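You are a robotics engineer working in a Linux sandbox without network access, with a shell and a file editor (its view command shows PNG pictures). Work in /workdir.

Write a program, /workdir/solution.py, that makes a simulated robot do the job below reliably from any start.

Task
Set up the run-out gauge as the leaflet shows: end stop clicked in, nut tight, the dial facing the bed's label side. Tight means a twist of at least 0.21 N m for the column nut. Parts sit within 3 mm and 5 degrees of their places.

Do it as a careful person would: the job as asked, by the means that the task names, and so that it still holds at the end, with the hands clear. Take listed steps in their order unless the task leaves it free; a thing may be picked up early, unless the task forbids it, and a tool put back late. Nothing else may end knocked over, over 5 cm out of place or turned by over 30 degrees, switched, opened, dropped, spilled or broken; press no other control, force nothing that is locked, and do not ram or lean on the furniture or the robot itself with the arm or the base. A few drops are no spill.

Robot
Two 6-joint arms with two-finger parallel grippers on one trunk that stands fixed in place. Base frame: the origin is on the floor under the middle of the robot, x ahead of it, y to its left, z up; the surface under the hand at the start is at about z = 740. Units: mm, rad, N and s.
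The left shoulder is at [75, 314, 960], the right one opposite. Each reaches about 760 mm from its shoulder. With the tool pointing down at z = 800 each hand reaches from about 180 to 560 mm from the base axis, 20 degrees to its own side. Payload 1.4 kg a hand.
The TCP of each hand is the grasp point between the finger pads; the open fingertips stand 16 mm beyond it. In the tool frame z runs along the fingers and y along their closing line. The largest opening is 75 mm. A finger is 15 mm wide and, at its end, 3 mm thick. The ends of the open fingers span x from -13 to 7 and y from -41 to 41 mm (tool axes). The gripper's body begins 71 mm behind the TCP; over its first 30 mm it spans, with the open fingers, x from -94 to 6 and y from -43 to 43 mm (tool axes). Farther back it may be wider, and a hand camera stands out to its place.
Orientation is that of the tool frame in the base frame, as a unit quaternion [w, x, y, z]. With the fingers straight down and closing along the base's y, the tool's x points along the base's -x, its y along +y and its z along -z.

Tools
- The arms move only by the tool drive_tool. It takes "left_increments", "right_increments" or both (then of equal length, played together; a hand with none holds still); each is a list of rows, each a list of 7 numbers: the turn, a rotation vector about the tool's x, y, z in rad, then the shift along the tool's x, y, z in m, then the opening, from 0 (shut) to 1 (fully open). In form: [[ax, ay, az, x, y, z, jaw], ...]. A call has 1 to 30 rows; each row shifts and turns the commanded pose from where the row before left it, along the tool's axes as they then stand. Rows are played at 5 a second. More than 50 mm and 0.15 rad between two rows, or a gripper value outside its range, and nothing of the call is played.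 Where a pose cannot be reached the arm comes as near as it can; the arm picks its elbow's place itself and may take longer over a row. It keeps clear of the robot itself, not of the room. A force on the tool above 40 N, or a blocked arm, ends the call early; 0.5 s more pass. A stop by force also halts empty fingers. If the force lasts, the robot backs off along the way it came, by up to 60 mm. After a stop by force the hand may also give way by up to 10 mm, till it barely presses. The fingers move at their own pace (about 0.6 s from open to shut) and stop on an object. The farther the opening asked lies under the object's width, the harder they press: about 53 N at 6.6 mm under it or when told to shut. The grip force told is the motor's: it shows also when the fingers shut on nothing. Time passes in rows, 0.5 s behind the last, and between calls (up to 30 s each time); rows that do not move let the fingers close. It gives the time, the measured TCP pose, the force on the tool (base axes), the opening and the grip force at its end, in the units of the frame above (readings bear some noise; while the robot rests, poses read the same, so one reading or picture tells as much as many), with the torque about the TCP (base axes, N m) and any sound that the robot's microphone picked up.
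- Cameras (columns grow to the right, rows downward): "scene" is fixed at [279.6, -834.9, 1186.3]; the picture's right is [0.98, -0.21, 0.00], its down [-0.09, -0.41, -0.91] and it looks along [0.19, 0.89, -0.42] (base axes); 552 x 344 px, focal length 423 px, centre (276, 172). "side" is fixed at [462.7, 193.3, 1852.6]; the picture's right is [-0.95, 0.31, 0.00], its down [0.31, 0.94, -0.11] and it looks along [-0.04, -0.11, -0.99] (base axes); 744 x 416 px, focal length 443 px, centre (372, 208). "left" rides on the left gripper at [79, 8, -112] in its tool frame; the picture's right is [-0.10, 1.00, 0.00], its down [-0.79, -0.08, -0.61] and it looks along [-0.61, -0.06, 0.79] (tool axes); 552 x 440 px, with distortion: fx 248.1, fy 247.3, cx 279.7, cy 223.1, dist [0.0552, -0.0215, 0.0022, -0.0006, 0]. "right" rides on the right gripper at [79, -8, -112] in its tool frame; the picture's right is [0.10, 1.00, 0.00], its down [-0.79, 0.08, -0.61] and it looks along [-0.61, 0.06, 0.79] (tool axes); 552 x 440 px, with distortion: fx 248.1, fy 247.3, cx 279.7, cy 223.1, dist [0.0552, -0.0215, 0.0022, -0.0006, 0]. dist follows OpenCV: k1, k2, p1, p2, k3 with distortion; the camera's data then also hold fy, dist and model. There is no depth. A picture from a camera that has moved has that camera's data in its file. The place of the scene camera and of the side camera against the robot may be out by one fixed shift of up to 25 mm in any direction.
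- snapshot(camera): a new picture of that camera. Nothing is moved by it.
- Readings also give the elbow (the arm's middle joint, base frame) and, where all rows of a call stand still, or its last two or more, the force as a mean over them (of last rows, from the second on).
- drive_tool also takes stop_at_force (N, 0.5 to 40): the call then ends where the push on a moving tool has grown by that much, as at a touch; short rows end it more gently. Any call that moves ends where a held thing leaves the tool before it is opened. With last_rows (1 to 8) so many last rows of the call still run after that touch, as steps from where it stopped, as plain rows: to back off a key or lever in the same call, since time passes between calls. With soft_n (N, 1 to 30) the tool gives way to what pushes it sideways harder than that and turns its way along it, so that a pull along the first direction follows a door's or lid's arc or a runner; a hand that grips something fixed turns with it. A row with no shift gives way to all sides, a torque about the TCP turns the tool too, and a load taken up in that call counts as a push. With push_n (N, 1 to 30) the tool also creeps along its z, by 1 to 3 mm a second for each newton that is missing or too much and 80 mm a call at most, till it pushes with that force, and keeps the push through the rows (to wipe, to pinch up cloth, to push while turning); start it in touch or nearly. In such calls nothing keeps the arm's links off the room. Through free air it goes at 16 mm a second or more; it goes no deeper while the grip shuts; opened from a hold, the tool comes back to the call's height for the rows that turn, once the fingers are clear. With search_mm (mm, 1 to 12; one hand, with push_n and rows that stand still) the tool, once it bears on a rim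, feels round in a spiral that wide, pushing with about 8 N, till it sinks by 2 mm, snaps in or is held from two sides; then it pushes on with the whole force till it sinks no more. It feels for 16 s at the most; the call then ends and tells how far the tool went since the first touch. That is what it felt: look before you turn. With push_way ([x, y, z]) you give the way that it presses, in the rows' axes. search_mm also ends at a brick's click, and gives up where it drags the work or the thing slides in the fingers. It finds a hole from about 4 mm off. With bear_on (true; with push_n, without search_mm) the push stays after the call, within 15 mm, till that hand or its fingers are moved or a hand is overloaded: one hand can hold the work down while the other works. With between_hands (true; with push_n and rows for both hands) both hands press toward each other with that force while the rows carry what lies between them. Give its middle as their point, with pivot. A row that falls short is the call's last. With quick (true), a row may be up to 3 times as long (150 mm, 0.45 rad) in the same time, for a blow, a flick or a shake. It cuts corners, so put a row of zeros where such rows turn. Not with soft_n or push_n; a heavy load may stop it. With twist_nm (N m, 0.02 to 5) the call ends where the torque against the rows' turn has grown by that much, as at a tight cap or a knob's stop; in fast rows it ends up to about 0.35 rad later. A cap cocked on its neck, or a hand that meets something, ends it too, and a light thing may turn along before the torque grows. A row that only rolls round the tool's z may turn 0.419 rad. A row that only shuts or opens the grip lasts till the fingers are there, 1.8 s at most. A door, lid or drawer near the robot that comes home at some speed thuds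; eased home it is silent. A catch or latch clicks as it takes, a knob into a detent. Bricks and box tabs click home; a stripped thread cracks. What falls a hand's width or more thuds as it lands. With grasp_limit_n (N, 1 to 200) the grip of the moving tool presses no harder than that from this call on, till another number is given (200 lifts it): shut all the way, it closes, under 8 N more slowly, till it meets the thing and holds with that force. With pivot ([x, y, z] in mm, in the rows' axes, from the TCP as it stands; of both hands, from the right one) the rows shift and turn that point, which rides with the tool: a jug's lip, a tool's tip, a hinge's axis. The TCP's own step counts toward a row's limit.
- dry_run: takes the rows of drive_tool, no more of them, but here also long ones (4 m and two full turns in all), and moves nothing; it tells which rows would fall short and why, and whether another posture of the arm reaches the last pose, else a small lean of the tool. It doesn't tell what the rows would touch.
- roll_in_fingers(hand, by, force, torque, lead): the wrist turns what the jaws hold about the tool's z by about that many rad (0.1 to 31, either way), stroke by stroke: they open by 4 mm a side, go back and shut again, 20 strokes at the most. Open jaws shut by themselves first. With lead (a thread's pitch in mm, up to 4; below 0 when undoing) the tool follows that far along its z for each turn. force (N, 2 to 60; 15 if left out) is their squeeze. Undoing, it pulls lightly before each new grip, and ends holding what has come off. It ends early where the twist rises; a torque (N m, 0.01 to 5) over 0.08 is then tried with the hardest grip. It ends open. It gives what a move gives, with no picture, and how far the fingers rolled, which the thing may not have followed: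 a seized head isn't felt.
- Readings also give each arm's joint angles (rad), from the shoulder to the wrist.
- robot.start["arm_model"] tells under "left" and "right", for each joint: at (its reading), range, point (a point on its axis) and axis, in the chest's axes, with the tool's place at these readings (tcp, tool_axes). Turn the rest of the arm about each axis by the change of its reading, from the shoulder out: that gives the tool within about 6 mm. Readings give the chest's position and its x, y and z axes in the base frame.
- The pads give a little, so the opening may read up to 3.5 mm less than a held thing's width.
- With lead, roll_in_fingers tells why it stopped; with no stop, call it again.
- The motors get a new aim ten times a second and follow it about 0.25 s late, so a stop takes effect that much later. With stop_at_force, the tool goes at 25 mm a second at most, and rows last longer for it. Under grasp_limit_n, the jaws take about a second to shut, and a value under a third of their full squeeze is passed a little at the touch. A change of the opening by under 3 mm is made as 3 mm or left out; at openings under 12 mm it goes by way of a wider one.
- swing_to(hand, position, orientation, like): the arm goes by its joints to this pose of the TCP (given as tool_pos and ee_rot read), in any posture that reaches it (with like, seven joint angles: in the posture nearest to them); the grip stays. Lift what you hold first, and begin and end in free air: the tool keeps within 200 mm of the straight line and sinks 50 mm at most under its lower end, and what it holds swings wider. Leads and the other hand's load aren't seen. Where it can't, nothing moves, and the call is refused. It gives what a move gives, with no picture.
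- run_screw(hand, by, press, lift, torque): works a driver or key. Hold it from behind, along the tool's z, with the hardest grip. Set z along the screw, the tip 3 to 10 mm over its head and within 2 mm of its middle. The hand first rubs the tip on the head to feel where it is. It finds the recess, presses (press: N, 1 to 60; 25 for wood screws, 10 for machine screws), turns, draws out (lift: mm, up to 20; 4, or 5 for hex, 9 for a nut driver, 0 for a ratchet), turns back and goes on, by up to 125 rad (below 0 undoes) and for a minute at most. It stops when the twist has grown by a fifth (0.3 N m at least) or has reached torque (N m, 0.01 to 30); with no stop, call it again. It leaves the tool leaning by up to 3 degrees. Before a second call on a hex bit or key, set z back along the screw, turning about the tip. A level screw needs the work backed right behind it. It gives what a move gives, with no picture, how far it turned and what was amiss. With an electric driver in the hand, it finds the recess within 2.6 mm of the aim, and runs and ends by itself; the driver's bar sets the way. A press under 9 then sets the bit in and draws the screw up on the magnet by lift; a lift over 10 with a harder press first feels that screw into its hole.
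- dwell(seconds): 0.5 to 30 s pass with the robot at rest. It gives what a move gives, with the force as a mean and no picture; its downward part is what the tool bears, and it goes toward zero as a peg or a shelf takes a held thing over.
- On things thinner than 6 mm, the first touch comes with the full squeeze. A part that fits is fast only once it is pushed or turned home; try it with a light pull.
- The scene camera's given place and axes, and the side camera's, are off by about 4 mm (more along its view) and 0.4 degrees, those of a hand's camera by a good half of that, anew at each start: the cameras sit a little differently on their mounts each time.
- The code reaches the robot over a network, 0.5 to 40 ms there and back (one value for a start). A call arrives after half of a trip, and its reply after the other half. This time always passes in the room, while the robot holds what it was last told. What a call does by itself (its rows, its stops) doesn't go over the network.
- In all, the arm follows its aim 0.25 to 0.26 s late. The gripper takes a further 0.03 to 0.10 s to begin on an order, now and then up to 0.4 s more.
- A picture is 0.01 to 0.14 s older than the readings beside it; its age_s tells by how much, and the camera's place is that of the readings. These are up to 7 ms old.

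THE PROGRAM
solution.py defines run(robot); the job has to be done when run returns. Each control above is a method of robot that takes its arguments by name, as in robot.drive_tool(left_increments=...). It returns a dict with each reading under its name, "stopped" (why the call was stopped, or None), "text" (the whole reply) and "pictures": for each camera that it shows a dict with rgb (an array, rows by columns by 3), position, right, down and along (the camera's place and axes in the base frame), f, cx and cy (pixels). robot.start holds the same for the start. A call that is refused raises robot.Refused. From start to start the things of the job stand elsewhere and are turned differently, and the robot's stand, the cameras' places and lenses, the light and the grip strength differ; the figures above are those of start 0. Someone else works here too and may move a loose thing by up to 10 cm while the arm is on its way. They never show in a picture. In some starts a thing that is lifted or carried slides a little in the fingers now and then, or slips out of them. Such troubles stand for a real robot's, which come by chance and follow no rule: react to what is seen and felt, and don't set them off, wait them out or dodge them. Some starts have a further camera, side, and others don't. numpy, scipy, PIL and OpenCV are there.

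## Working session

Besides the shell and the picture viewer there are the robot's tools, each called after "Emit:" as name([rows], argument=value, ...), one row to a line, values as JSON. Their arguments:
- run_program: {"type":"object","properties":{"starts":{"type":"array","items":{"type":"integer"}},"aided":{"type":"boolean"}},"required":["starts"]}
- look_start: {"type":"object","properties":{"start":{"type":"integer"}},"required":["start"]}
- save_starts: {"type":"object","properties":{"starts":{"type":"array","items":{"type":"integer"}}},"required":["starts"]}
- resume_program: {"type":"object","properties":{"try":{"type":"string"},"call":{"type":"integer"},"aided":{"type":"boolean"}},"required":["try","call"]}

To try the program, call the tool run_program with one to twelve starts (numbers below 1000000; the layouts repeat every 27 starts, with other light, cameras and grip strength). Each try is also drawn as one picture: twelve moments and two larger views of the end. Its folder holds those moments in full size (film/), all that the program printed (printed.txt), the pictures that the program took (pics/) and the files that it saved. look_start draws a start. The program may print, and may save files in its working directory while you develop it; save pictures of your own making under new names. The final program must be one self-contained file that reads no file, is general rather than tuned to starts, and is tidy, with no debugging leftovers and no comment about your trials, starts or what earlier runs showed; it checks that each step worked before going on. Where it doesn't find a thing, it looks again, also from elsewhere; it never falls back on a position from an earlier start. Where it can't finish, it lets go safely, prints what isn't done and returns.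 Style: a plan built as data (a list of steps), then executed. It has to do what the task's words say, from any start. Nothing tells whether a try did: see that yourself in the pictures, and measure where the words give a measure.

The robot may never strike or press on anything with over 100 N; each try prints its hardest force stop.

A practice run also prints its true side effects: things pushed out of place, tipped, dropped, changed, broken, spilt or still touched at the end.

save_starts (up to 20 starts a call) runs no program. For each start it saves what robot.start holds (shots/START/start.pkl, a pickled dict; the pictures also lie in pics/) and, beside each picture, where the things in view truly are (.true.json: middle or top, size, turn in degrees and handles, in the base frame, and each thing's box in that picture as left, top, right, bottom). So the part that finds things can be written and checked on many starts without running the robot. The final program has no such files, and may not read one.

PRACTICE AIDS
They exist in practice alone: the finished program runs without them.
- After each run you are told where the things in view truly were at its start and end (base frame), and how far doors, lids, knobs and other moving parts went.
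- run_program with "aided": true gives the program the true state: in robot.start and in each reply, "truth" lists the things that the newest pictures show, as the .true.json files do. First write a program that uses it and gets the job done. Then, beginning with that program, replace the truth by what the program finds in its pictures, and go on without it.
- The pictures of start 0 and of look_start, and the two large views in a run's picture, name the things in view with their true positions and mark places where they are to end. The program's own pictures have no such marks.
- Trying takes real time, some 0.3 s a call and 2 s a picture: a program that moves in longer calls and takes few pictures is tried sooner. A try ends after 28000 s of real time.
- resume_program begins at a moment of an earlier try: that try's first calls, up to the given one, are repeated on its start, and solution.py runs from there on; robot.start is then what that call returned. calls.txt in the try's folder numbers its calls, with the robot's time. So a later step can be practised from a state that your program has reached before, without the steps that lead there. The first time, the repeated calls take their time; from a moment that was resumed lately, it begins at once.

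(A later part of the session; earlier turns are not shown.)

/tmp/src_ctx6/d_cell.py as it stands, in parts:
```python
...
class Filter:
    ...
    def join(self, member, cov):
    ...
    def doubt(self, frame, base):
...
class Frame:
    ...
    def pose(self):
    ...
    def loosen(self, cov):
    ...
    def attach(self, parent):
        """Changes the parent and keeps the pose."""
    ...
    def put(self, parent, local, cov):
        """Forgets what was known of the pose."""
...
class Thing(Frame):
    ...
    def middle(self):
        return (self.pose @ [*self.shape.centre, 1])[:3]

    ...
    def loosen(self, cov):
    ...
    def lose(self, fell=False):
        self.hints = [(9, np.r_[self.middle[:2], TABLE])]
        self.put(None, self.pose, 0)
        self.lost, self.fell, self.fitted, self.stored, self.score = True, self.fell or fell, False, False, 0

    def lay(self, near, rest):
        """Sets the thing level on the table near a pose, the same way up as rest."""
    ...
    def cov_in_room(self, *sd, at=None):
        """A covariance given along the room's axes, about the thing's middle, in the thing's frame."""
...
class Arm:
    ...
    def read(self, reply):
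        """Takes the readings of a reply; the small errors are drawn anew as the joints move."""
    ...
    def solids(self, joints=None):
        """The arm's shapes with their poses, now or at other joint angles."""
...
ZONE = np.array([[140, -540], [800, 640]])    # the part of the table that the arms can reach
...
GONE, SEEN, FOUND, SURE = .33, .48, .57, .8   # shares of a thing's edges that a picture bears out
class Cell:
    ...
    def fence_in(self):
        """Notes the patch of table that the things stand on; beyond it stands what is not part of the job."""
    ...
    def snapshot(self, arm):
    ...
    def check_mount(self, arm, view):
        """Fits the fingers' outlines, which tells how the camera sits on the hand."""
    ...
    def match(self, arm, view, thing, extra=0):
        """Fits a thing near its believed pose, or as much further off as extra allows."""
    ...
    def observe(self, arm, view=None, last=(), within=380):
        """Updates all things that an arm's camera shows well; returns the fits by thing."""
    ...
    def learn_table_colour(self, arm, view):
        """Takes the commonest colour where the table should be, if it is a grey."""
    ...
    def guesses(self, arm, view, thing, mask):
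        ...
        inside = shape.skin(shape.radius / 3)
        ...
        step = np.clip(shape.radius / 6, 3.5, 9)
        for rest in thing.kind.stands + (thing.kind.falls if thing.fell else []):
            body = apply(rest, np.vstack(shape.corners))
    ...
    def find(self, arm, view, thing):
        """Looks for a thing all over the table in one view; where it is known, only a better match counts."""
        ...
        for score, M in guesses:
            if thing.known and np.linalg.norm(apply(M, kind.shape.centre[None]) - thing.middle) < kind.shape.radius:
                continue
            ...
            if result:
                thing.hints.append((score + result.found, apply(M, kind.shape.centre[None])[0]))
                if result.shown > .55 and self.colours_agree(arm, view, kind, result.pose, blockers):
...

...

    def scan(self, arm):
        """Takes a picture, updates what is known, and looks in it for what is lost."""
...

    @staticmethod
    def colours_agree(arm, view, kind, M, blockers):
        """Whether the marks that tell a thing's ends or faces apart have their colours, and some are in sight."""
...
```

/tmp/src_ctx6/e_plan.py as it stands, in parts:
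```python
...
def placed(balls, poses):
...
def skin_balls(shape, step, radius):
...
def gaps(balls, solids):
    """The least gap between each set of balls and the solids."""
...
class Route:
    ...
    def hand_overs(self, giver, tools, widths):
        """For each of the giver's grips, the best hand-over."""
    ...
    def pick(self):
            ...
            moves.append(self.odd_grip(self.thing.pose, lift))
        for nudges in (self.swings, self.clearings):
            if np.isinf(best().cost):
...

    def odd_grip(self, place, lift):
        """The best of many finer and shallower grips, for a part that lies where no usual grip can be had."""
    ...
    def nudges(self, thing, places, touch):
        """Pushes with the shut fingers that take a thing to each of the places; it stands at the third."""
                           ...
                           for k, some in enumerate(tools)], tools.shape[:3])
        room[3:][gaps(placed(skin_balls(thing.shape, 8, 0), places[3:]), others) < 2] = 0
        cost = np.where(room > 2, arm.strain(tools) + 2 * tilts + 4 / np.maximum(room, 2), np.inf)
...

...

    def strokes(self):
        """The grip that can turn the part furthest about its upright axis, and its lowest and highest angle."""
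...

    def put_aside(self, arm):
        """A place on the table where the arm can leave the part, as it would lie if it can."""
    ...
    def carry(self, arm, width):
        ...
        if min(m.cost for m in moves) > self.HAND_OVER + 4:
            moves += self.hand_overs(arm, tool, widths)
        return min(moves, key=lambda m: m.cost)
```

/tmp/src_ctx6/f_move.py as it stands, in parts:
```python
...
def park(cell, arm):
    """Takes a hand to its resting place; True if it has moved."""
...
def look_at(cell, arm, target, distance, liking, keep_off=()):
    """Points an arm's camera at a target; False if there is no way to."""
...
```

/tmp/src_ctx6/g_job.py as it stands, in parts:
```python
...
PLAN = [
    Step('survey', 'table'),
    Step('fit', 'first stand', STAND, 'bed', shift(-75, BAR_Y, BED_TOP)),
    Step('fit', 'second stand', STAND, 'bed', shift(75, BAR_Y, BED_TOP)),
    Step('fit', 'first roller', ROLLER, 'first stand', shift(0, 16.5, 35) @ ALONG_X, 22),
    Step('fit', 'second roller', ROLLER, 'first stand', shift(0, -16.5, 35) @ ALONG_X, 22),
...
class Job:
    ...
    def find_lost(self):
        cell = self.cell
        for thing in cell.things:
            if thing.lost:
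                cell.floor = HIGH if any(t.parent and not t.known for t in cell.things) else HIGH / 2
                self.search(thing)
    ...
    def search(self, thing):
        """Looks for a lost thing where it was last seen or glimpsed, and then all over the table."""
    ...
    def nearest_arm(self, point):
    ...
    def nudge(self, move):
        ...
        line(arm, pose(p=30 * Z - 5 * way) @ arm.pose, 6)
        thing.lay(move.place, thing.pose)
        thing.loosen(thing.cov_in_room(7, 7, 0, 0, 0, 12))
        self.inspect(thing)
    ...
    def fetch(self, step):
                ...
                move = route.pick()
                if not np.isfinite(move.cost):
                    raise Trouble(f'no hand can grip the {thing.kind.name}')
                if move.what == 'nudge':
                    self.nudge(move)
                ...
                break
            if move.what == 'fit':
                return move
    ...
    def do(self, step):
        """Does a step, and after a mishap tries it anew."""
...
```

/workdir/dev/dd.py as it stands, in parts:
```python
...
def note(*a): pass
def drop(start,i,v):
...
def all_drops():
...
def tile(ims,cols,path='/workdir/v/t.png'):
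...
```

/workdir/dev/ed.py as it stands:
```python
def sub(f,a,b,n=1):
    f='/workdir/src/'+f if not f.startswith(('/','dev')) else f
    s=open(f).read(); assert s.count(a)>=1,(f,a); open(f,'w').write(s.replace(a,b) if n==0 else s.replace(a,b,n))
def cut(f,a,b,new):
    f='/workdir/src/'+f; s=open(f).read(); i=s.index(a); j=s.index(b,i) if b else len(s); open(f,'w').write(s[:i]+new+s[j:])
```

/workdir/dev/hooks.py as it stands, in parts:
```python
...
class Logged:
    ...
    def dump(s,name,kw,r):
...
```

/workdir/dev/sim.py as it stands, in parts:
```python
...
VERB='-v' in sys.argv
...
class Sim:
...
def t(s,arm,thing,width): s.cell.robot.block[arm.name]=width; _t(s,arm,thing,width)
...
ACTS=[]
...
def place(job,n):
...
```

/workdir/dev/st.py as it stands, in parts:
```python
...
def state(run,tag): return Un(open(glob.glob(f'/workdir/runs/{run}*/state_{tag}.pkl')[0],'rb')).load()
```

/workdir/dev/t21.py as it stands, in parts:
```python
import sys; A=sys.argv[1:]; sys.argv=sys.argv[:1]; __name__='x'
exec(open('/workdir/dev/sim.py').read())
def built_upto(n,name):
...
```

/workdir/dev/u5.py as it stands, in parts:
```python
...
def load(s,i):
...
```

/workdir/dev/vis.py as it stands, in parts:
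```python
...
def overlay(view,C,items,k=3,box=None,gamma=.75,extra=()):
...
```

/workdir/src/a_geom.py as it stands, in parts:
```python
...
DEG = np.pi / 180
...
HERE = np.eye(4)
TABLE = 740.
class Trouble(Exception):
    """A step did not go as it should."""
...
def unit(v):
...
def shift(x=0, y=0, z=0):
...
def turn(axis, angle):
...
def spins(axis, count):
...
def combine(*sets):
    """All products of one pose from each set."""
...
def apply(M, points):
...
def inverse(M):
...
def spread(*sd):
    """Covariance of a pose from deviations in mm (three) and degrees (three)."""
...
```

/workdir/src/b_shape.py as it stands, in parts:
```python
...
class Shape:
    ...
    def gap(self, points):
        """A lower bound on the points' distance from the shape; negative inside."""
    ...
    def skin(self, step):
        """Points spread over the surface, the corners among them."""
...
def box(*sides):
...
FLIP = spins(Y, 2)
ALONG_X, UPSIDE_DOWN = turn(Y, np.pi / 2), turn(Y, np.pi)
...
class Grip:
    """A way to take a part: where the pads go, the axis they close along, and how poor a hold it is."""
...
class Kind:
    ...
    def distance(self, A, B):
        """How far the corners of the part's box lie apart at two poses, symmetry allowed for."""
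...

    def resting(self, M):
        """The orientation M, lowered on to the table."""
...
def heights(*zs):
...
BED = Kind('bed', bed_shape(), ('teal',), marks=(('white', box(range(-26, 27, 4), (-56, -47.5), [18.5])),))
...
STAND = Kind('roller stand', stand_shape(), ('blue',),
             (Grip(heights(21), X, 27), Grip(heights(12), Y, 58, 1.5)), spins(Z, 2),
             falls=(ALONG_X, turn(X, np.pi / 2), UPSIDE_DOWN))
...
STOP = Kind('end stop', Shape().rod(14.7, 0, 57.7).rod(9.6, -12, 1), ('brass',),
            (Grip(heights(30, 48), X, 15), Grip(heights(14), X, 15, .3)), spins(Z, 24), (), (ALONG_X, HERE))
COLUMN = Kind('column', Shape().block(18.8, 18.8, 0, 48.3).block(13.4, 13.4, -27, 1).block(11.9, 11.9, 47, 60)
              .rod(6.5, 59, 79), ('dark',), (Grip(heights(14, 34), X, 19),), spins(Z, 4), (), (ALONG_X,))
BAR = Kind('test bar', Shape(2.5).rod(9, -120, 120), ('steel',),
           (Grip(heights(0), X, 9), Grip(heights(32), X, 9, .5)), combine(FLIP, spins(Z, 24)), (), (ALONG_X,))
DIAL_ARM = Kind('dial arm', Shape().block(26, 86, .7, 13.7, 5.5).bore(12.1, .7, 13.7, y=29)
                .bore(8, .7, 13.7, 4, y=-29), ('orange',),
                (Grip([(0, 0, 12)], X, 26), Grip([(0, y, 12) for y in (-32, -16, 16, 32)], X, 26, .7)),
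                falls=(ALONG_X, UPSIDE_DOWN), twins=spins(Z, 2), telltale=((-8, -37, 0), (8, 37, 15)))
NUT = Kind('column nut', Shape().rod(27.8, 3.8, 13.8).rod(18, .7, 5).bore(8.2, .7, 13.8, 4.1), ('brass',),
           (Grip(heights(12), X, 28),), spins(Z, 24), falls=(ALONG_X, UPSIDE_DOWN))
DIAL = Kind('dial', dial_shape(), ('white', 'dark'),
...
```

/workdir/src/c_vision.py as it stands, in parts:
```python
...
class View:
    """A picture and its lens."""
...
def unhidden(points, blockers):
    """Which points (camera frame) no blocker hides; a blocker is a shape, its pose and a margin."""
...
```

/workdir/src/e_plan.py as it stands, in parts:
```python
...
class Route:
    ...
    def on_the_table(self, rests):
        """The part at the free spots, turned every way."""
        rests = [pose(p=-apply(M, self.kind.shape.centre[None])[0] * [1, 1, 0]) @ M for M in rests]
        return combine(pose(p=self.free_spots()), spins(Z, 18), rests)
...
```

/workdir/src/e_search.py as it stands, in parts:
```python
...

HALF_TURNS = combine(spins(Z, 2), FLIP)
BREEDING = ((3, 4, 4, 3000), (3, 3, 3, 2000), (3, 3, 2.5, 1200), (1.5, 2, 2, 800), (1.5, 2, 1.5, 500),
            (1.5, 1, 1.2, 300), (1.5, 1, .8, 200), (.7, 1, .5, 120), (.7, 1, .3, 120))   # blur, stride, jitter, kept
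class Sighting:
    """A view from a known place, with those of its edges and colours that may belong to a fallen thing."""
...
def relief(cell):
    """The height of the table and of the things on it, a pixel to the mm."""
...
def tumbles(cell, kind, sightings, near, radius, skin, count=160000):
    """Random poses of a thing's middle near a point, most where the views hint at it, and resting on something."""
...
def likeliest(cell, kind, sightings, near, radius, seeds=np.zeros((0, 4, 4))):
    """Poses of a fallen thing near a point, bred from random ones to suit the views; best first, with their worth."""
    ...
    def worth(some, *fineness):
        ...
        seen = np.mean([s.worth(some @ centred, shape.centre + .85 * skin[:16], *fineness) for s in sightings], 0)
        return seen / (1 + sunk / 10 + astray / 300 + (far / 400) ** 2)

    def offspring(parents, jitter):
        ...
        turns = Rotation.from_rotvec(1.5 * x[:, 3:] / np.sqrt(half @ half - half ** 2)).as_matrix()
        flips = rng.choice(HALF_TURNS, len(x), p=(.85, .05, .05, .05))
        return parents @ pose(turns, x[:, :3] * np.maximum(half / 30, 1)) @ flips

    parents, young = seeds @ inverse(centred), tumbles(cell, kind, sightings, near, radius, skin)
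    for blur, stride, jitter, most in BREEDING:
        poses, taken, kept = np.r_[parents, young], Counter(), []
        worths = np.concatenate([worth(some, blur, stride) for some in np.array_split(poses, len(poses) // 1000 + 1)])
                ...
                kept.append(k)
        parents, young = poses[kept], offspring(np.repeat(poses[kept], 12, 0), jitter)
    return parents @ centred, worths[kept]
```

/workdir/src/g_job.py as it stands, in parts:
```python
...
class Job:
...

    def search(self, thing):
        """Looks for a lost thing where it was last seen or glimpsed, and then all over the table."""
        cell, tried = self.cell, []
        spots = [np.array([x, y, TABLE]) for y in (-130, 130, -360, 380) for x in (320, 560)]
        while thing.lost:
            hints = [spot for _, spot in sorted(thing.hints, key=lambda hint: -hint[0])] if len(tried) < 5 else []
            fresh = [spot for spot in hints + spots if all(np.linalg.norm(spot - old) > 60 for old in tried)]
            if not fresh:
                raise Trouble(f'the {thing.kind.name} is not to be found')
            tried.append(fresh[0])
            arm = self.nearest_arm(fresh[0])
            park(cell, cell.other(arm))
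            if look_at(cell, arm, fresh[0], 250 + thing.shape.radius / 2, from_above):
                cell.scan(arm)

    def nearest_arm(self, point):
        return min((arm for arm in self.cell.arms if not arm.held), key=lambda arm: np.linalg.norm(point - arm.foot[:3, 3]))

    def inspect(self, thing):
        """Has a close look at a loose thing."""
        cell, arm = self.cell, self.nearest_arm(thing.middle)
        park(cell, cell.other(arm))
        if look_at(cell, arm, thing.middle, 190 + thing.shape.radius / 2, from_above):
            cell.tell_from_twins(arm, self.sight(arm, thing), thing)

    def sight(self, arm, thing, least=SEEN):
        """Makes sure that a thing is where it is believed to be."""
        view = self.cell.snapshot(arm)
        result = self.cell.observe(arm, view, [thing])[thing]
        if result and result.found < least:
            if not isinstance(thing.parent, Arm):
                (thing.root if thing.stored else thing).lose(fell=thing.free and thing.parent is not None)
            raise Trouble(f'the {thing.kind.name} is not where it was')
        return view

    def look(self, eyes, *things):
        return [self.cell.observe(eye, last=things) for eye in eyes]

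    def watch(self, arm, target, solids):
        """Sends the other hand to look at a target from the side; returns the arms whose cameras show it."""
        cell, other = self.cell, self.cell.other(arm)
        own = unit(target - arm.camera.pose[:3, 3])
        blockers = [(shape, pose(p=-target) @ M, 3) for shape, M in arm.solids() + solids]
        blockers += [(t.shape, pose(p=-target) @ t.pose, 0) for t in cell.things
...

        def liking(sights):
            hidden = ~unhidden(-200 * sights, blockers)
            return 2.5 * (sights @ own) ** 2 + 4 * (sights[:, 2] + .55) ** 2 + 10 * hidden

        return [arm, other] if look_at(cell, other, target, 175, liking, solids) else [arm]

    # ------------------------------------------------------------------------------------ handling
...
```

View /workdir/v/t.png

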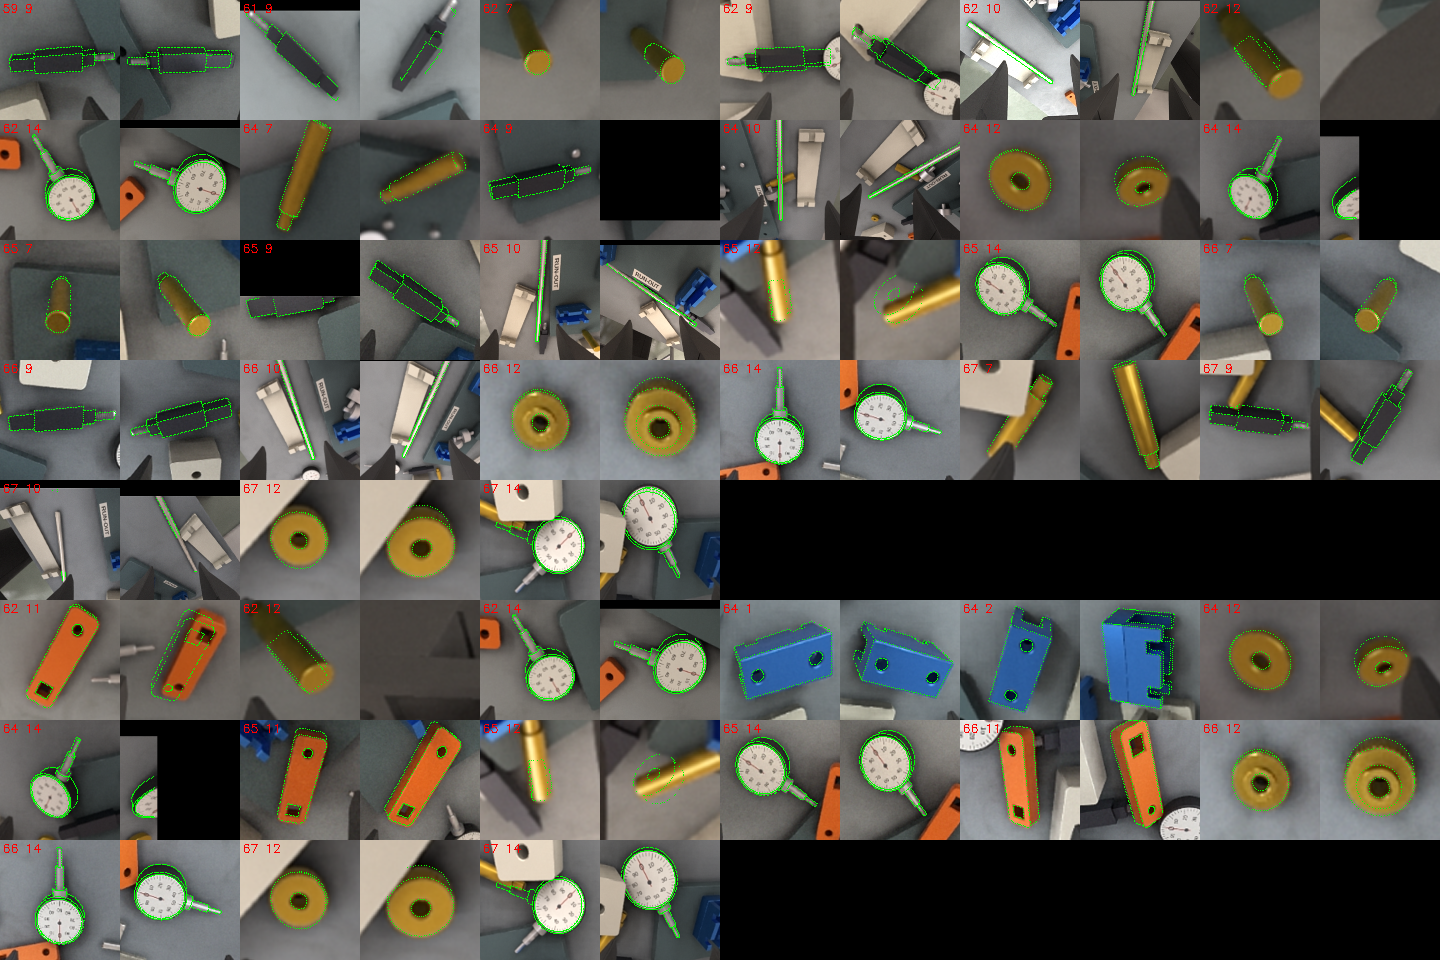

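```bash
cd /workdir && python - <<'EOF'
exec(open('/workdir/dev/ed.py').read())
E='e_search.py'
sub(E,"        return seen / (1 + sunk / 10 + astray / 300 + (far / 400) ** 2)","        return seen / (1 + sunk / 10 + astray / 300 + (far / 400) ** 2 - .02 * some[:, 2, 2])")
sub(E,"""        flips = rng.choice(HALF_TURNS, len(x), p=(.85, .05, .05, .05))
        return parents @ pose(turns, x[:, :3] * np.maximum(half / 30, 1)) @ flips
""","""        leaps = rng.choice(combine(centred, kind.twins, inverse(centred), spins(Z, 2), FLIP), len(x))
        leaps[rng.random(len(x)) < .8] = HERE
        return parents @ pose(turns, x[:, :3] * np.maximum(half / 30, 1)) @ leaps
""")
sub(E,"HALF_TURNS = combine(spins(Z, 2), FLIP)\n","")
sub(E,"""    parents, young = seeds @ inverse(centred), tumbles(cell, kind, sightings, near, radius, skin)
""","""    poses = tumbles(cell, kind, sightings, near, radius, skin)
""")
sub(E,"np.r_[parents, young], Counter()","np.r_[poses, seeds @ inverse(centred)], Counter()")
sub(E,"""        parents, young = poses[kept], offspring(np.repeat(poses[kept], 12, 0), jitter)
    return parents @ centred, worths[kept]""","""        poses = np.r_[poses[kept], offspring(np.repeat(poses[kept], 12, 0), jitter)]
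    return poses[:len(kept)] @ centred, worths[kept]""")
sub('b_shape.py',"falls=(ALONG_X, UPSIDE_DOWN), twins","falls=(ALONG_X,), twins")
sub('b_shape.py','''    def resting(self, M):''','''    def middle(self, M):
        return (M @ [*self.shape.centre, 1])[..., :3]

    def resting(self, M):''')
D='d_cell.py'
sub(D,"        return (self.pose @ [*self.shape.centre, 1])[:3]","        return self.kind.middle(self.pose)")
sub(D,"np.linalg.norm(apply(M, kind.shape.centre[None]) - thing.middle)","np.linalg.norm(kind.middle(M) - thing.middle)")
sub(D,"apply(M, kind.shape.centre[None])[0]))","kind.middle(M)))")
sub('e_plan.py',"apply(M, self.kind.shape.centre[None])[0]","self.kind.middle(M)")
sub(D,"        for rest in thing.kind.stands + (thing.kind.falls if thing.fell else []):","        for rest in thing.kind.stands:")
sub(D,"""        self.hints = [(9, np.r_[self.middle[:2], TABLE])]
""","""        spot = np.r_[self.middle[:2], TABLE]
        self.hints = [(9, spot)] + [(0, spot + 120 * way) for way in (-X, X, -Y, Y)]
""")
cut(D,"    def scan(self","    @staticmethod\n    def colours_agree",'''    def scan(self, arm, shaken=()):
        """Takes a picture, updates what is known, and looks in it for what is lost and may stand on the table."""
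        view = self.snapshot(arm)
        self.check_mount(arm, view)
        self.observe(arm, view, shaken, 520)
        self.learn_table_colour(arm, view)
        for thing in sorted(self.things, key=lambda t: not t.lost) if arm.table_colour is not None else ():
            if thing.parent is None and thing.score < SURE and not thing.fell:
                self.find(arm, view, thing)
        return view

''')
cut('g_job.py',"    def search(self","    def nearest_arm",'''    def search(self, thing):
        """Looks for a lost thing where it was last seen or glimpsed, and then all over the table."""
        cell, tried, ruled_out = self.cell, [], []
        spots = [np.array([x, y, TABLE]) for y in (-130, 130, -360, 380) for x in (320, 560)]
        shaken = [t for t in cell.things if thing.fell and t.known and t.parent is None and t.kind is not BED
                  and np.linalg.norm(t.middle[:2] - thing.middle[:2]) < 130 + t.shape.radius]
        for other in shaken:
            other.loosen(other.cov_in_room(2, 2, 0, 0, 0, 2))
        while thing.lost:
            hints = [spot for _, spot in sorted(thing.hints, key=lambda hint: -hint[0])] if len(tried) < 7 else []
            fresh = [spot for spot in hints + spots if all(np.linalg.norm(spot - old) > 60 for old in tried)]
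            if not fresh:
                raise Trouble(f'the {thing.kind.name} is not to be found')
            tried.append(fresh[0])
            arm = self.nearest_arm(fresh[0])
            park(cell, cell.other(arm))
            if look_at(cell, arm, fresh[0], 250 + thing.shape.radius / 2, from_above):
                view = cell.scan(arm, shaken)
                if thing.lost and thing.kind.grips and (thing.fell or len(tried) > 3):
                    self.follow_up(thing, Sighting(cell, arm, view, thing), fresh[0], ruled_out)

    def follow_up(self, thing, sighting, spot, ruled_out):
        """Has a closer look at whatever in a view may be the fallen thing."""
        poses, worths = likeliest(self.cell, thing.kind, [sighting], spot, 250)
        for M, middle, worth in zip(poses, thing.kind.middle(poses), worths):
            if thing.lost and worth > max(.2, .75 * worths[0]):
                if all(np.linalg.norm(middle - old) > thing.shape.radius + 15 for old in ruled_out):
                    note('candidate', middle, worth)
                    ruled_out.append(middle)
                    self.pin_down(thing, [sighting], M[None])

    def pin_down(self, thing, sightings, poses):
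        """Looks at a likely pose from more and more sides, till the views agree on one pose or on none."""
        cell, kind = self.cell, thing.kind
        while len(sightings) < 5:
            last, middle = poses[0], kind.middle(poses[0])
            arm, before = self.nearest_arm(middle), unit(middle - [s.camera[:3, 3] for s in sightings])

            def liking(sights):
                again = (np.maximum(sights @ before.T, 0) ** 8).sum(1)
                return 3 * again + 10 * (sights[:, 2] + .85) ** 2 + 10 * self.hidden(middle, sights)

            park(cell, cell.other(arm))
            if not look_at(cell, arm, middle, 200 + thing.shape.radius / 2, liking):
                return
            sightings.append(Sighting(cell, arm, cell.scan(arm), thing))
            poses, _ = likeliest(cell, kind, sightings, middle, 30 + thing.shape.radius / 2, poses)
            support = np.array([[s.support(M, cell.rng) for s in sightings] for M in poses[0] @ spins(Z, 2)])
            side = support.sum(1).argmax()
            second = np.sort(support[side])[-2]
            steady = min(kind.distance(M, last) for M in poses[0] @ spins(Z, 2)) < 3 + thing.shape.radius / 12
            note('  pin', kind.middle(poses[0]), 100 * support[side], steady)
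            if len(sightings) > 2 and second > SEEN and (steady or len(sightings) == 5):
                thing.put(arm.camera, inverse(arm.camera.pose) @ poses[0] @ spins(Z, 2)[side], spread(2, 2, 2, 3, 3, 3))
                thing.attach(None)
                thing.lost, thing.fell = False, True
            if not thing.lost or (len(sightings) > 2 and second < GONE):
                return

    def hidden(self, target, sights, solids=()):
        """Along which lines of sight the things round a target, or further solids, hide it."""
        blockers = [(shape, pose(p=-target) @ M, 3) for shape, M in solids]
        blockers += [(t.shape, pose(p=-target) @ t.pose, 0) for t in self.cell.things
                     if t.known and t.shape.gap(apply(inverse(t.pose), target[None]))[0] > 12]
        return ~unhidden(-200 * sights, blockers)

''')
cut('g_job.py',"        blockers = [(shape, pose(p=-target) @ M, 3) for shape, M in arm.solids() + solids]","        return [arm, other] if look_at",'''
        def liking(sights):
            hidden = self.hidden(target, sights, arm.solids() + solids)
            return 2.5 * (sights @ own) ** 2 + 4 * (sights[:, 2] + .55) ** 2 + 10 * hidden

''')
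EOF
export OMP_NUM_THREADS=1; python dev/u5.py "(9,)" v/t2.png > /tmp/b.txt 2>&1 & python dev/u5.py "(7,10)" v/t.png; wait; cat /tmp/b.txt; python -c "
import cv2,numpy as np; cv2.imwrite('v/t.png',np.vstack([cv2.imread('v/t.png'),cv2.imread('v/t2.png')]))"
```

```text
62 7 2 18s [0.64 0.35 0.1 ] | 0.43 moved [42.  2. 25.] [0.8  0.78 0.8  0.9 ] z 53
62 10 2 18s [0.63] | 0.54 moved [10.  1.  1.] [0.63 0.58 0.9  0.88] z 5
64 7 2 17s [0.72 0.17 0.13] | 0.45 moved [13.  4.  1.] [0.65 0.79 0.74 0.  ] z 23
64 10 2 17s [0.71 0.25] | 0.54 moved [38.  1.  1.] [0.82 0.56 0.69 0.65] z 17
65 7 2 15s [0.58 0.19 0.11] | 0.48 moved [0. 1. 1.] [0.77 0.8  0.93 0.88] z 53
65 10 2 16s [0.67] | 0.52 moved [7. 3. 1.] [0.65 0.73 0.58 0.67] z 5
66 7 2 14s [0.63 0.31 0.19] | 0.56 moved [3. 0. 1.] [0.84 0.89 0.84 0.9 ] z 35
66 10 2 14s [0.89 0.32] | 0.72 moved [7. 1. 1.] [0.89 0.93 0.82 0.85] z 4
67 7 2 14s [0.44 0.18 0.11] | 0.53 moved [4. 4. 0.] [0.76 0.93 0.63 0.86] z 6
67 10 2 14s [0.48 0.43] | 0.59 moved [74.  2.  2.] [0.   0.71 0.   0.72] z 5
59 9 3 18s [0.39 0.19 0.17] | 0.29 moved [4. 1. 1.] [0.67 0.53 0.47 0.25] z 14
61 9 2 18s [0.43 0.3  0.24] | 0.23 moved [ 7.  2. 11.] [0 0 0 0] z 7
62 9 2 18s [0.27 0.17 0.16] | 0.18 moved [29.  6.  1.] [0.57 0.55 0.22 0.23] z 36
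64 9 2 17s [0.4  0.23 0.17] | 0.13 moved [2. 3. 1.] [0.58 0.   0.   0.56] z 26
65 9 2 16s [0.29 0.16 0.14] | 0.32 moved [2. 2. 1.] [0.   0.65 0.82 0.69] z 10
66 9 2 16s [0.42 0.21 0.19] | 0.31 moved [3. 5. 2.] [0.66 0.65 0.62 0.79] z 9
67 9 2 15s [0.43 0.26 0.19] | 0.35 moved [5. 1. 0.] [0.69 0.58 0.63 0.6 ] z 10
```

View /workdir/v/t.png

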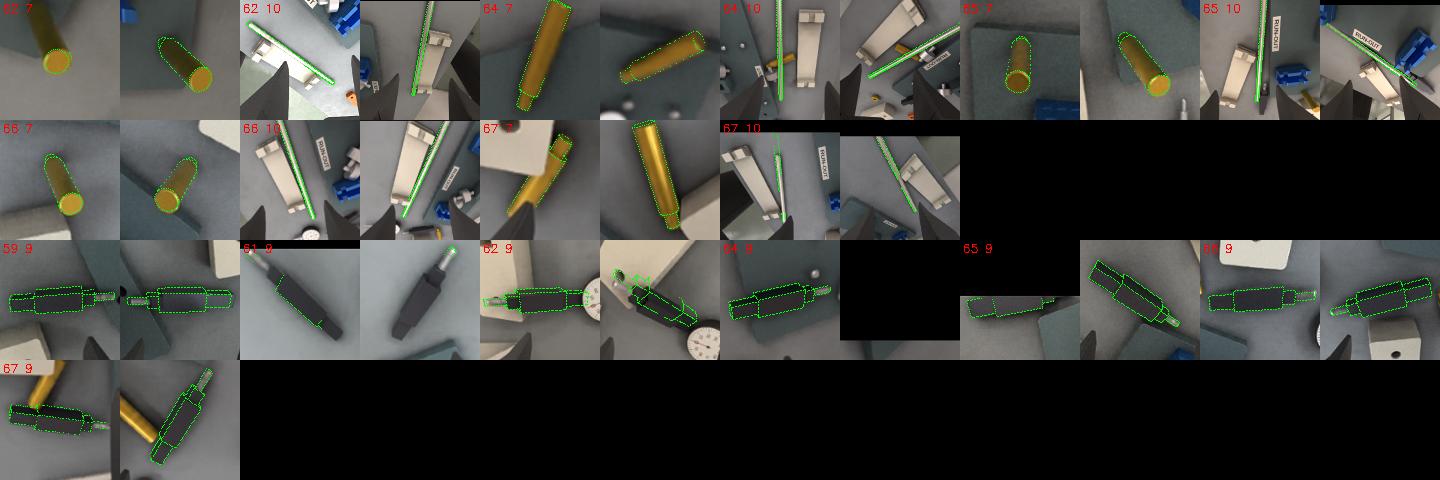

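```bash
cd /workdir && cat > dev/u6.py <<'EOF'
exec(open('/workdir/dev/dd.py').read())
ims=[]
for s,i,v in ((62,9,1),(62,9,2),(62,9,3),(62,11,1),(62,11,2),(59,9,3)):
    job,eye,th,pic,T,hint=drop(s,i,v); view=View(pic); cell=job.cell
    d=np.sqrt(np.diag(cell.belief.doubt(job.built['bed'],eye.camera)))
    print(s,i,v,eye.name,eye.joints/DEG,eye.errors[:6]/DEG,d/[1,1,1,DEG,DEG,DEG])
    fits={t:cell.match(eye,view,t) for t in cell.things if t.known}
    ims.append(overlay(cell,eye,view,1,fits)[:300])
tile(ims,3)
EOF
OMP_NUM_THREADS=1 python dev/u6.py
```

```text
62 9 1 right [ 5.75 46.71 69.64 40.47 92.25 80.47] [ 1.24  0.36  0.12  0.37 -0.24  2.7 ] [0.27 0.73 0.88 0.09 0.14 0.16]
62 9 2 right [  10.91   41.36   77.38   40.89   78.76 -101.82] [ 1.46  0.06  0.25  0.44 -0.23  2.81] [0.38 0.68 0.65 0.08 0.12 0.13]
62 9 3 right [  12.27   62.61   35.88   71.19   84.14 -102.48] [ 1.43 -0.26  0.37  0.38 -0.2   2.88] [0.38 0.72 0.7  0.09 0.12 0.13]
62 11 1 right [10.37 34.03 92.69 42.59 91.31 35.54] [ 1.59  0.74 -0.25  0.42 -0.34  2.85] [0.27 0.74 0.66 0.07 0.12 0.15]
62 11 2 right [  9.95  37.34  78.55  70.32  78.7  -85.79] [ 1.64  0.79 -0.27  0.5  -0.32  2.85] [0.7  0.41 0.57 0.11 0.1  0.15]
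59 9 3 right [29.78 52.77 56.48 63.34 99.18 99.41] [-1.71  1.02 -0.91 -0.55  0.92 -0.66] [0.11 0.2  0.29 0.08 0.07 0.06]
```

View /workdir/v/t.png

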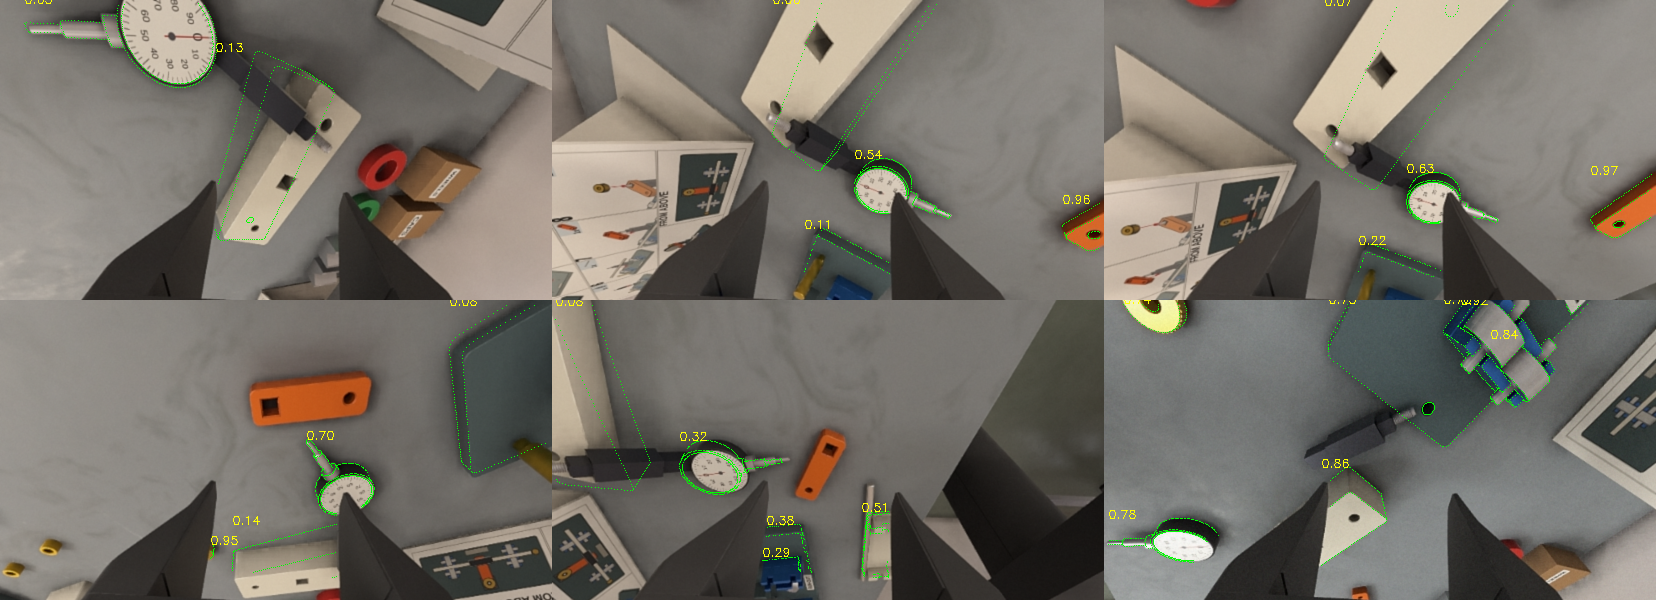

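```bash
cd /workdir && python - <<'EOF'
exec(open('/workdir/dev/ed.py').read())
sub('d_cell.py',"        self.observe(arm, view, shaken, 520)\n","""        for thing, result in self.observe(arm, view, shaken, 520).items():
            if thing in shaken and result and result.shown > .6 and result.found < GONE:
                thing.lose()
""")
sub('g_job.py',"other.cov_in_room(2, 2, 0, 0, 0, 2))\n        while","other.cov_in_room(4, 4, 0, 0, 0, 3))\n        while")
sub('g_job.py',"""        for thing in cell.things:
            if thing.lost:
""","""        for thing in 2 * cell.things:
            if thing.lost:
""")
EOF
cat dev/t21.py | head -20
cat > dev/fall.py <<'EOF'
# kinematic test on random fallen poses:  dev/fall.py STEPS first count
__name__='x'
exec(open('/workdir/dev/sim.py').read())
def built(n,k):
    job=Job(Sim(n)); place(job,n); cell=job.cell; cell.fence_in()
    for a in cell.arms: park(cell,a)
    for step in PLAN[:k]:
        if step.action=='fit':
            th=min((t for t in cell.things if t.kind is step.kind and not t.fitted),key=lambda t:t.middle[0])
            th.put(job.built[step.base],step.goal,0); th.fitted=True; th.stored=False; job.built[step.name]=th
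    return job
def fallen(seed,k):
    rng=np.random.default_rng(seed*100+k)
    while True:
        n=rng.integers(27)
        try: job=built(n,k); break
        except KeyError: pass
    cell=job.cell; step=PLAN[k]; kind=step.kind
    th=min((t for t in cell.things if t.kind is kind and not t.fitted),key=lambda t:t.middle[0]); a=th.middle; b=(job.built[step.base].pose@step.goal)[:3,3]
    th.lose(True); H=relief(cell); skin=kind.shape.skin(3); rests=kind.stands+kind.falls; r=rng.integers(len(rests))
    others=[(t.shape,t.pose) for t in cell.things if t.known]
    while True:
        p=a+(b-a)*rng.random()+rng.normal(0,40,3); M=turn(Z,rng.uniform(0,7))@rests[r]; M=pose(p=(p-kind.middle(M))*[1,1,0])@M
        c=kind.middle(M); h=View.read(H,(c[:2]-ZONE[0])[None,None])[0,0]-TABLE
        if h>20: continue
        M=shift(z=h+.3)@M
        if c[0]>280 and gaps(placed(skin_balls(kind.shape,3,0),M[None]),others)[0]>-.5: break
    th.put(None,M,0); th.lost=False; cell.fence_in()
    return job,th,f'{seed} L{n} rest{r} h{h:.0f} {c[:2].round()}'
if 'fall' in sys.argv[0]:
  for k in eval(sys.argv[1]):
    good_=0; acts=Counter()
    for seed in range(int(sys.argv[2]),int(sys.argv[2])+int(sys.argv[3])):
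        job,th,text=fallen(seed,k); ACTS.clear(); t0=time.time()
        try: job.do(PLAN[k]); good_+=1; acts[text.split()[2]+''.join(a for a in ACTS if a[0]=='[').replace(']L','').replace(']R','')]+=1; VERB and print(text,''.join(ACTS))
        except Trouble as e: print('  ',k,text,e,''.join(ACTS),[f.name for f in traceback.extract_tb(e.__traceback__)][3:],flush=True)
    print(PLAN[k],good_,dict(acts),flush=True)
EOF
export OMP_NUM_THREADS=1; timeout 560 python dev/fall.py "(2,4,7,9)" 0 14 > /tmp/a.txt 2>&1 & timeout 560 python dev/fall.py "(10,11,12,14)" 0 14 > /tmp/b.txt 2>&1; wait; cat /tmp/a.txt /tmp/b.txt | cut -c1-190
```

```text
import sys; A=sys.argv[1:]; sys.argv=sys.argv[:1]; __name__='x'
exec(open('/workdir/dev/sim.py').read())
def built_upto(n,name):
    job=Job(Sim(n)); place(job,n); cell=job.cell; cell.fence_in()
    for step in PLAN:
        if step.name==name: return job,step
        if step.action=='fit':
            th=[t for t in cell.things if t.kind is step.kind and not t.fitted][0]; th.put(job.built[step.base],step.goal,0); th.fitted=True; th.stored=False; job.built[step.name]=th
FACE=np.array([(x,0,z) for z in np.arange(15,-10,-2.) for x in np.arange(6,-4-(16-z),-2.)])
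def fine(job,th,place,N=40000):
    rng=np.random.default_rng(0); k=th.kind; cell=job.cell; i=rng.integers(len(k.tools),size=N)
    T=k.twins[rng.integers(len(k.twins),size=N)]@k.tools[i]@pose(p=PAD)@turn(Y,rng.uniform(-4,4,N)*DEG)@shift(rng.uniform(-10,10,N),0,rng.uniform(-10,10,N))@pose(p=-PAD); W=k.widths[i]
    arm=cell.arms[1]; R=place@T; ok=np.isfinite(arm.strain(R))&(R[:,2,2]<-.5); out=[]
    for t,w in zip(T[ok],W[ok]):
        bite=min((k.shape.gap(apply(t,FACE+s*(w/2-.5)*Y))<0).sum()*4 for s in (1,-1))
        if bite<36 or k.shape.gap(apply(t,hand_balls(opening_for(w))[:,:3])).min()<2.5 or k.shape.gap(apply(t,hand_balls(w)[:,:3])).min()<-.8: continue
        c=min(clearance(cell,arm,placed(hand_balls(o),(place@t@shift(z=-b))[None]),[th])[0] for o,b in((opening_for(w),0),(w,0),(opening_for(w),30)))
        out.append((c,bite,np.arccos(-(place@t)[2,2])/DEG,float(arm.strain(shift(z=20)@place@t))))
    return len(out),sum(o[0]>1.5 for o in out),sum(o[0]>1.5 and np.isfinite(o[3]) for o in out),np.array(sorted(out)[::-1][:2]).ravel()
if A:
   2 0 L22 rest1 h18 [553.  42.] no hand can grip the roller stand  ['fetch']
   2 13 L13 rest2 h18 [445. 147.] no hand can grip the roller stand  ['fetch']
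fit the second stand 12 {'rest0': 5, 'rest1[hand_over[set_down': 2, 'rest3[hand_over': 2, 'rest1[hand_over': 2, 'rest2[hand_over': 1}
   4 0 L19 rest1 h0 [480. 170.] no hand can grip the roller  ['fetch']
fit the second roller 13 {'rest1': 1, 'rest1[hand_over': 4, 'rest0': 7, 'rest0[hand_over': 1}
   7 2 L2 rest0 h18 [525. -50.] no hand can grip the end stop  ['fetch']
   7 4 L4 rest0 h18 [531. 132.] no hand can grip the end stop  ['fetch']
   7 12 L16 rest0 h0 [553.  12.] the end stop cannot be brought to its place  stop15:R28 ['fetch']
fit the end stop 11 {'rest1': 9, 'rest0[hand_over': 2}
   9 2 L18 rest0 h18 [482.  12.] the column cannot be brought to its place  colu19:L15 ['fetch']
   9 3 L15 rest0 h18 [536. -71.] the column cannot be brought to its place  colu19:L30 ['fetch']
   9 4 L3 rest0 h18 [488. -40.] the column cannot be brought to its place  colu19:R10 ['fetch']
   9 5 L26 rest0 h18 [442. -98.] the column cannot be brought to its place  colu19:R0 ['fetch']
   9 6 L24 rest0 h18 [542. -76.] the column cannot be brought to its place  colu19:R22 ['fetch']
   9 7 L22 rest0 h0 [ 691. -198.] the column cannot be brought to its place  colu19:R40 ['fetch']
   9 8 L9 rest0 h0 [ 577. -181.] the column cannot be brought to its place  colu19:R15 ['fetch']
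   9 9 L1 rest0 h0 [ 480. -234.] the column cannot be brought to its place  colu19:R0 ['fetch']
   9 10 L19 rest0 h0 [ 559. -151.] the column cannot be brought to its place  colu19:R12 ['fetch']
   9 12 L10 rest0 h18 [500. -90.] no hand can grip the column  ['fetch']
   9 13 L18 rest0 h0 [601.  24.] the column cannot be brought to its place  colu19:L55 ['fetch']
fit the column 3 {'rest0[hand_over': 3}
   10 1 L16 rest0 h0 [354.  21.] no hand can grip the test bar  ['fetch']
   10 3 L3 rest0 h18 [461.  50.] no hand can grip the test bar  ['fetch']
   10 8 L3 rest0 h18 [426.  46.] no hand can grip the test bar  ['fetch']
   10 9 L23 rest0 h18 [334. 183.] no hand can grip the test bar  ['fetch']
   10 11 L19 rest0 h0 [351.  27.] no hand can grip the test bar  ['fetch']
fit the test bar 9 {'rest0': 9}
   11 3 L9 rest0 h18 [527.  61.] no free way for the left hand  arm26:L30>L30 ['g', 'hover', 'travel']
   11 5 L20 rest1 h0 [ 422. -156.] no hand can grip the dial arm  ['fetch']
   11 6 L23 rest1 h0 [333.   2.] no hand can grip the dial arm  ['fetch']
   11 7 L9 rest1 h0 [ 459. -166.] no hand can grip the dial arm  ['fetch']
   11 8 L3 rest1 h0 [ 344. -152.] no hand can grip the dial arm  ['fetch']
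   11 11 L22 rest1 h18 [ 499. -157.] no hand can grip the dial arm  ['fetch']
   11 13 L26 rest1 h0 [ 473. -158.] no hand can grip the dial arm  ['fetch']
fit the dial arm 7 {'rest0': 3, 'rest0[set_down': 4}
   12 4 L23 rest2 h0 [316.  44.] no hand can grip the column nut  ['fetch']
   12 8 L20 rest1 h0 [613.  55.] the column nut cannot be brought to its place  nut28:R48 ['fetch']
   12 9 L14 rest2 h18 [ 492. -197.] no hand can grip the column nut  ['fetch']
   12 12 L2 rest0 h18 [ 467. -137.] no hand can grip the column nut  ['fetch']
fit the nut 10 {'rest0': 6, 'rest1': 3, 'rest1[hand_over': 1}
   14 0 L4 rest1 h0 [ 532. -297.] no free way for the right hand  dial55:R22 ['fetch', 'g', 'pick', 'take', 'approach', 'travel']
   14 3 L12 rest1 h18 [504. 101.] no free way for the left hand  dial55:L22>L69 ['g', 'hover', 'travel']
   14 13 L1 rest0 h18 [457.  -5.] no hand can grip the dial  ['fetch']
fit the dial 11 {'rest1[set_down': 3, 'rest0': 1, 'rest0[hand_over': 4, 'rest1': 2, 'rest1[hand_over': 1}
```

```bash
cd /workdir && cat > dev/u7.py <<'EOF'
# true-ish poses of the dropped parts -> dev/drops.pkl
A=sys.argv if 'sys' in dir() else None
exec(open('/workdir/dev/u5.py').read())
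out={}
for s,i in all_drops()[int(sys.argv[1])::2]:
    cell,th,shots,T,hint=load(s,i); mid=th.kind.middle
    P,W=likeliest(cell,th.kind,shots[:1],hint,250)
    near=np.array(T['centre']) if i==12 else mid(P[0])
    P,W=likeliest(cell,th.kind,shots,near,30+th.shape.radius/2,P[:1])
    sup=sorted(S.support(P[0],cell.rng) for S in shots)
    if sup[-1]>.5: out[s,i]=P[0]
pickle.dump(out,open(f'dev/drops{sys.argv[1]}.pkl','wb')); print(len(out))
EOF
export OMP_NUM_THREADS=1; python dev/u7.py 0 & python dev/u7.py 1; wait
python - <<'EOF'
exec(open('/workdir/dev/ed.py').read())
B='b_shape.py'
sub(B,"(Grip(heights(21), X, 27), Grip(heights(12), Y, 58, 1.5)), spins(Z, 2),","(Grip(heights(21), X, 27), Grip(heights(12), Y, 58, 1.5), Grip([(10.4, 0, 20.7)], Z, 41, 2.5)), spins(Z, 2),")
sub(B,"Grip(heights(14), X, 15, .3))","Grip(heights(14), X, 15, .3), Grip(heights(4), X, 15, 1))")
sub(B,"('dark',), (Grip(heights(14, 34), X, 19),), spins(Z, 4), (), (ALONG_X,))","('dark',),\n              (Grip(heights(14, 34), X, 19), Grip(heights(5, 43), X, 19, 1), Grip(heights(-16), X, 13.5, 2)),\n              spins(Z, 4), (), (ALONG_X, HERE))")
sub(B,"Grip(heights(32), X, 9, .5))","Grip(heights(32), X, 9, .5), Grip(heights(55), X, 9, 3))")
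sub(B,"for y in (-32, -16, 16, 32)], X, 26, .7)),","for y in (-32, -16, 16, 32)], X, 26, .7),\n                 Grip(box((-7, 7), (-14, 14), [7.2]), Z, 13, 3)),")
sub(B,"(Grip(heights(12), X, 28),), spins(Z, 24)","(Grip(heights(12), X, 28), Grip(heights(5.5), X, 28, 2), Grip([(9, 0, 7.2)], Z, 13, 3)),\n           spins(Z, 24)")
P='e_plan.py'
sub(P,"(self.swings, self.clearings)","(self.swings, self.clearings, self.shoves)")
sub(P,'''    def strokes(self):''','''    def shoves(self):
        """Nudges that get a fallen part away from what it lies against."""
        thing = self.thing
        body = apply(thing.pose, thing.shape.skin(3)) - thing.middle
        for way in spins(Z, 24)[:, :3, 0] if thing.fell else ():
            rear = (body[np.abs(body @ np.cross(way, Z)) < 7] @ way).min()
            touch = inverse(thing.pose) @ pose(p=thing.middle + (rear - 4) * way)
            places = pose(p=np.outer(np.arange(-2, 5), way) * np.c_[[4, 4, 0, 12, 12, 12, 12]]) @ thing.pose
            for move in list(self.nudges(thing, places, touch))[-1:]:
                move.cost += self.odd_grip(move.place, 5).cost
                yield move

    def strokes(self):''')
sub(P,"room[3:][gaps(placed(skin_balls(thing.shape, 8, 0), places[3:]), others) < 2] = 0","room[3:][gaps(placed(skin_balls(thing.shape, 8, 0), shift(z=4) @ places[3:]), others) < 2] = 0")
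sub(P,"""            moves += self.hand_overs(arm, tool, widths)
        return min(moves, key=lambda m: m.cost)""","""            moves += self.hand_overs(arm, tool, widths)
        best = min(moves, key=lambda m: m.cost)
        return best if np.isfinite(best.cost) else self.put_aside(arm)""")
G='g_job.py'
sub(G,"""            if not np.isfinite(move.cost):
                break
            if move.what == 'fit':""","""            if move.what == 'fit':""")
sub(G,"""        thing.lay(move.place, thing.pose)
        thing.loosen(thing.cov_in_room(7, 7, 0, 0, 0, 12))""","""        thing.move(inverse(thing.pose) @ move.place)
        thing.loosen(thing.cov_in_room(7, 7, 0, 0, 0, 12))""")
s=open('/workdir/dev/fall.py').read()
s=s.replace("if 'fall' in sys.argv[0]:","""def real(s,i,M):
    rj,eye,rt,pic,T,hint=drop(s,i,0); job=Job(Sim(0)); cell=job.cell; first=state(f'0[23][09]_start{s}',1).cell
    for t,u in zip(cell.things,first.things):
        if t.parent is None: t.put(None,u.pose,0); t.lost=False
    cell.fence_in()
    for a in cell.arms: park(cell,a)
    for step in PLAN[:i+1]:
        if step.action=='fit':
            th=min((t for t in cell.things if t.kind is step.kind and not t.fitted),key=lambda t:t.middle[0])
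            if step is not PLAN[i]: th.put(job.built[step.base],step.goal,0); th.fitted=True; th.stored=False; job.built[step.name]=th
    th.lose(True); bad=gaps(placed(skin_balls(th.shape,3,0),M[None]),[(t.shape,t.pose) for t in cell.things if t.known])[0]<-3
    th.put(None,M,0); th.lost=False; cell.fence_in(); return job,th,bad
if 'fall' in sys.argv[0] and sys.argv[1]=='real':
    exec(open('/workdir/dev/st.py').read().split("lib.py').read())")[1]); exec(open('/workdir/dev/dd.py').read().split("pass",1)[1])
    for (s,i),M in pickle.load(open(f'dev/drops{sys.argv[2]}.pkl','rb')).items():
        if len(sys.argv)>3 and f'{s}.{i}' not in sys.argv: continue
        job,th,bad=real(s,i,M); ACTS.clear()
        if bad: print('(skip)',end=''); continue
        try: job.do(PLAN[i]); print(f' {s}.{i}',''.join(a[:5] for a in ACTS if a[0]=='['),end='',flush=True)
        except Trouble as e: print('\\n  ',s,i,th.middle.round(),e,''.join(ACTS),[f.name for f in traceback.extract_tb(e.__traceback__)][3:],flush=True)
elif 'fall' in sys.argv[0]:""")
open('/workdir/dev/fall.py','w').write(s)
EOF
timeout 300 python dev/fall.py real 0 > /tmp/a.txt 2>&1 & timeout 300 python dev/fall.py real 1 > /tmp/b.txt 2>&1; wait; cat /tmp/a.txt /tmp/b.txt | cut -c1-250
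```

```text
24
25
 59.9 [set_[hand 62.3 (skip) 62.7 (skip) 62.12  64.1 [hand 64.3 [hand
   64 5 [453.  48. 773.] no hand can grip the roller  ['fetch']
 64.7 [set_[hand 64.10 (skip) 65.4 [hand 65.6 [hand 65.9 [hand 65.11  65.14 [set_ 66.4 [hand 66.6 [hand 66.9 [hand
   66 11 [ 502. -125.  755.] no hand can grip the dial arm  ['fetch']
 66.14  67.6  67.9 [hand 67.12 [set_(skip) 62.6 [hand 62.9 [hand 62.11 [set_(skip) 64.2 [hand 64.4 (skip)(skip) 64.12  65.3 [hand 65.5 [hand 65.7 (skip)(skip) 66.3 [hand 66.5 [nudg[hand 66.7 
   66 10 [436.  79. 744.] no hand can grip the test bar  ['fetch']
 66.12 [set_ 67.5 
   67 7 [ 280. -108.  747.] the end stop cannot be brought to its place  stop15:R4[set_down]R stop15:R3[set_down]R stop15:R3[set_down]R stop15:R3[set_down]R stop15:R3[set_down]R stop15:R3[set_down]R ['fetch']
(skip) 67.14 [set_
```

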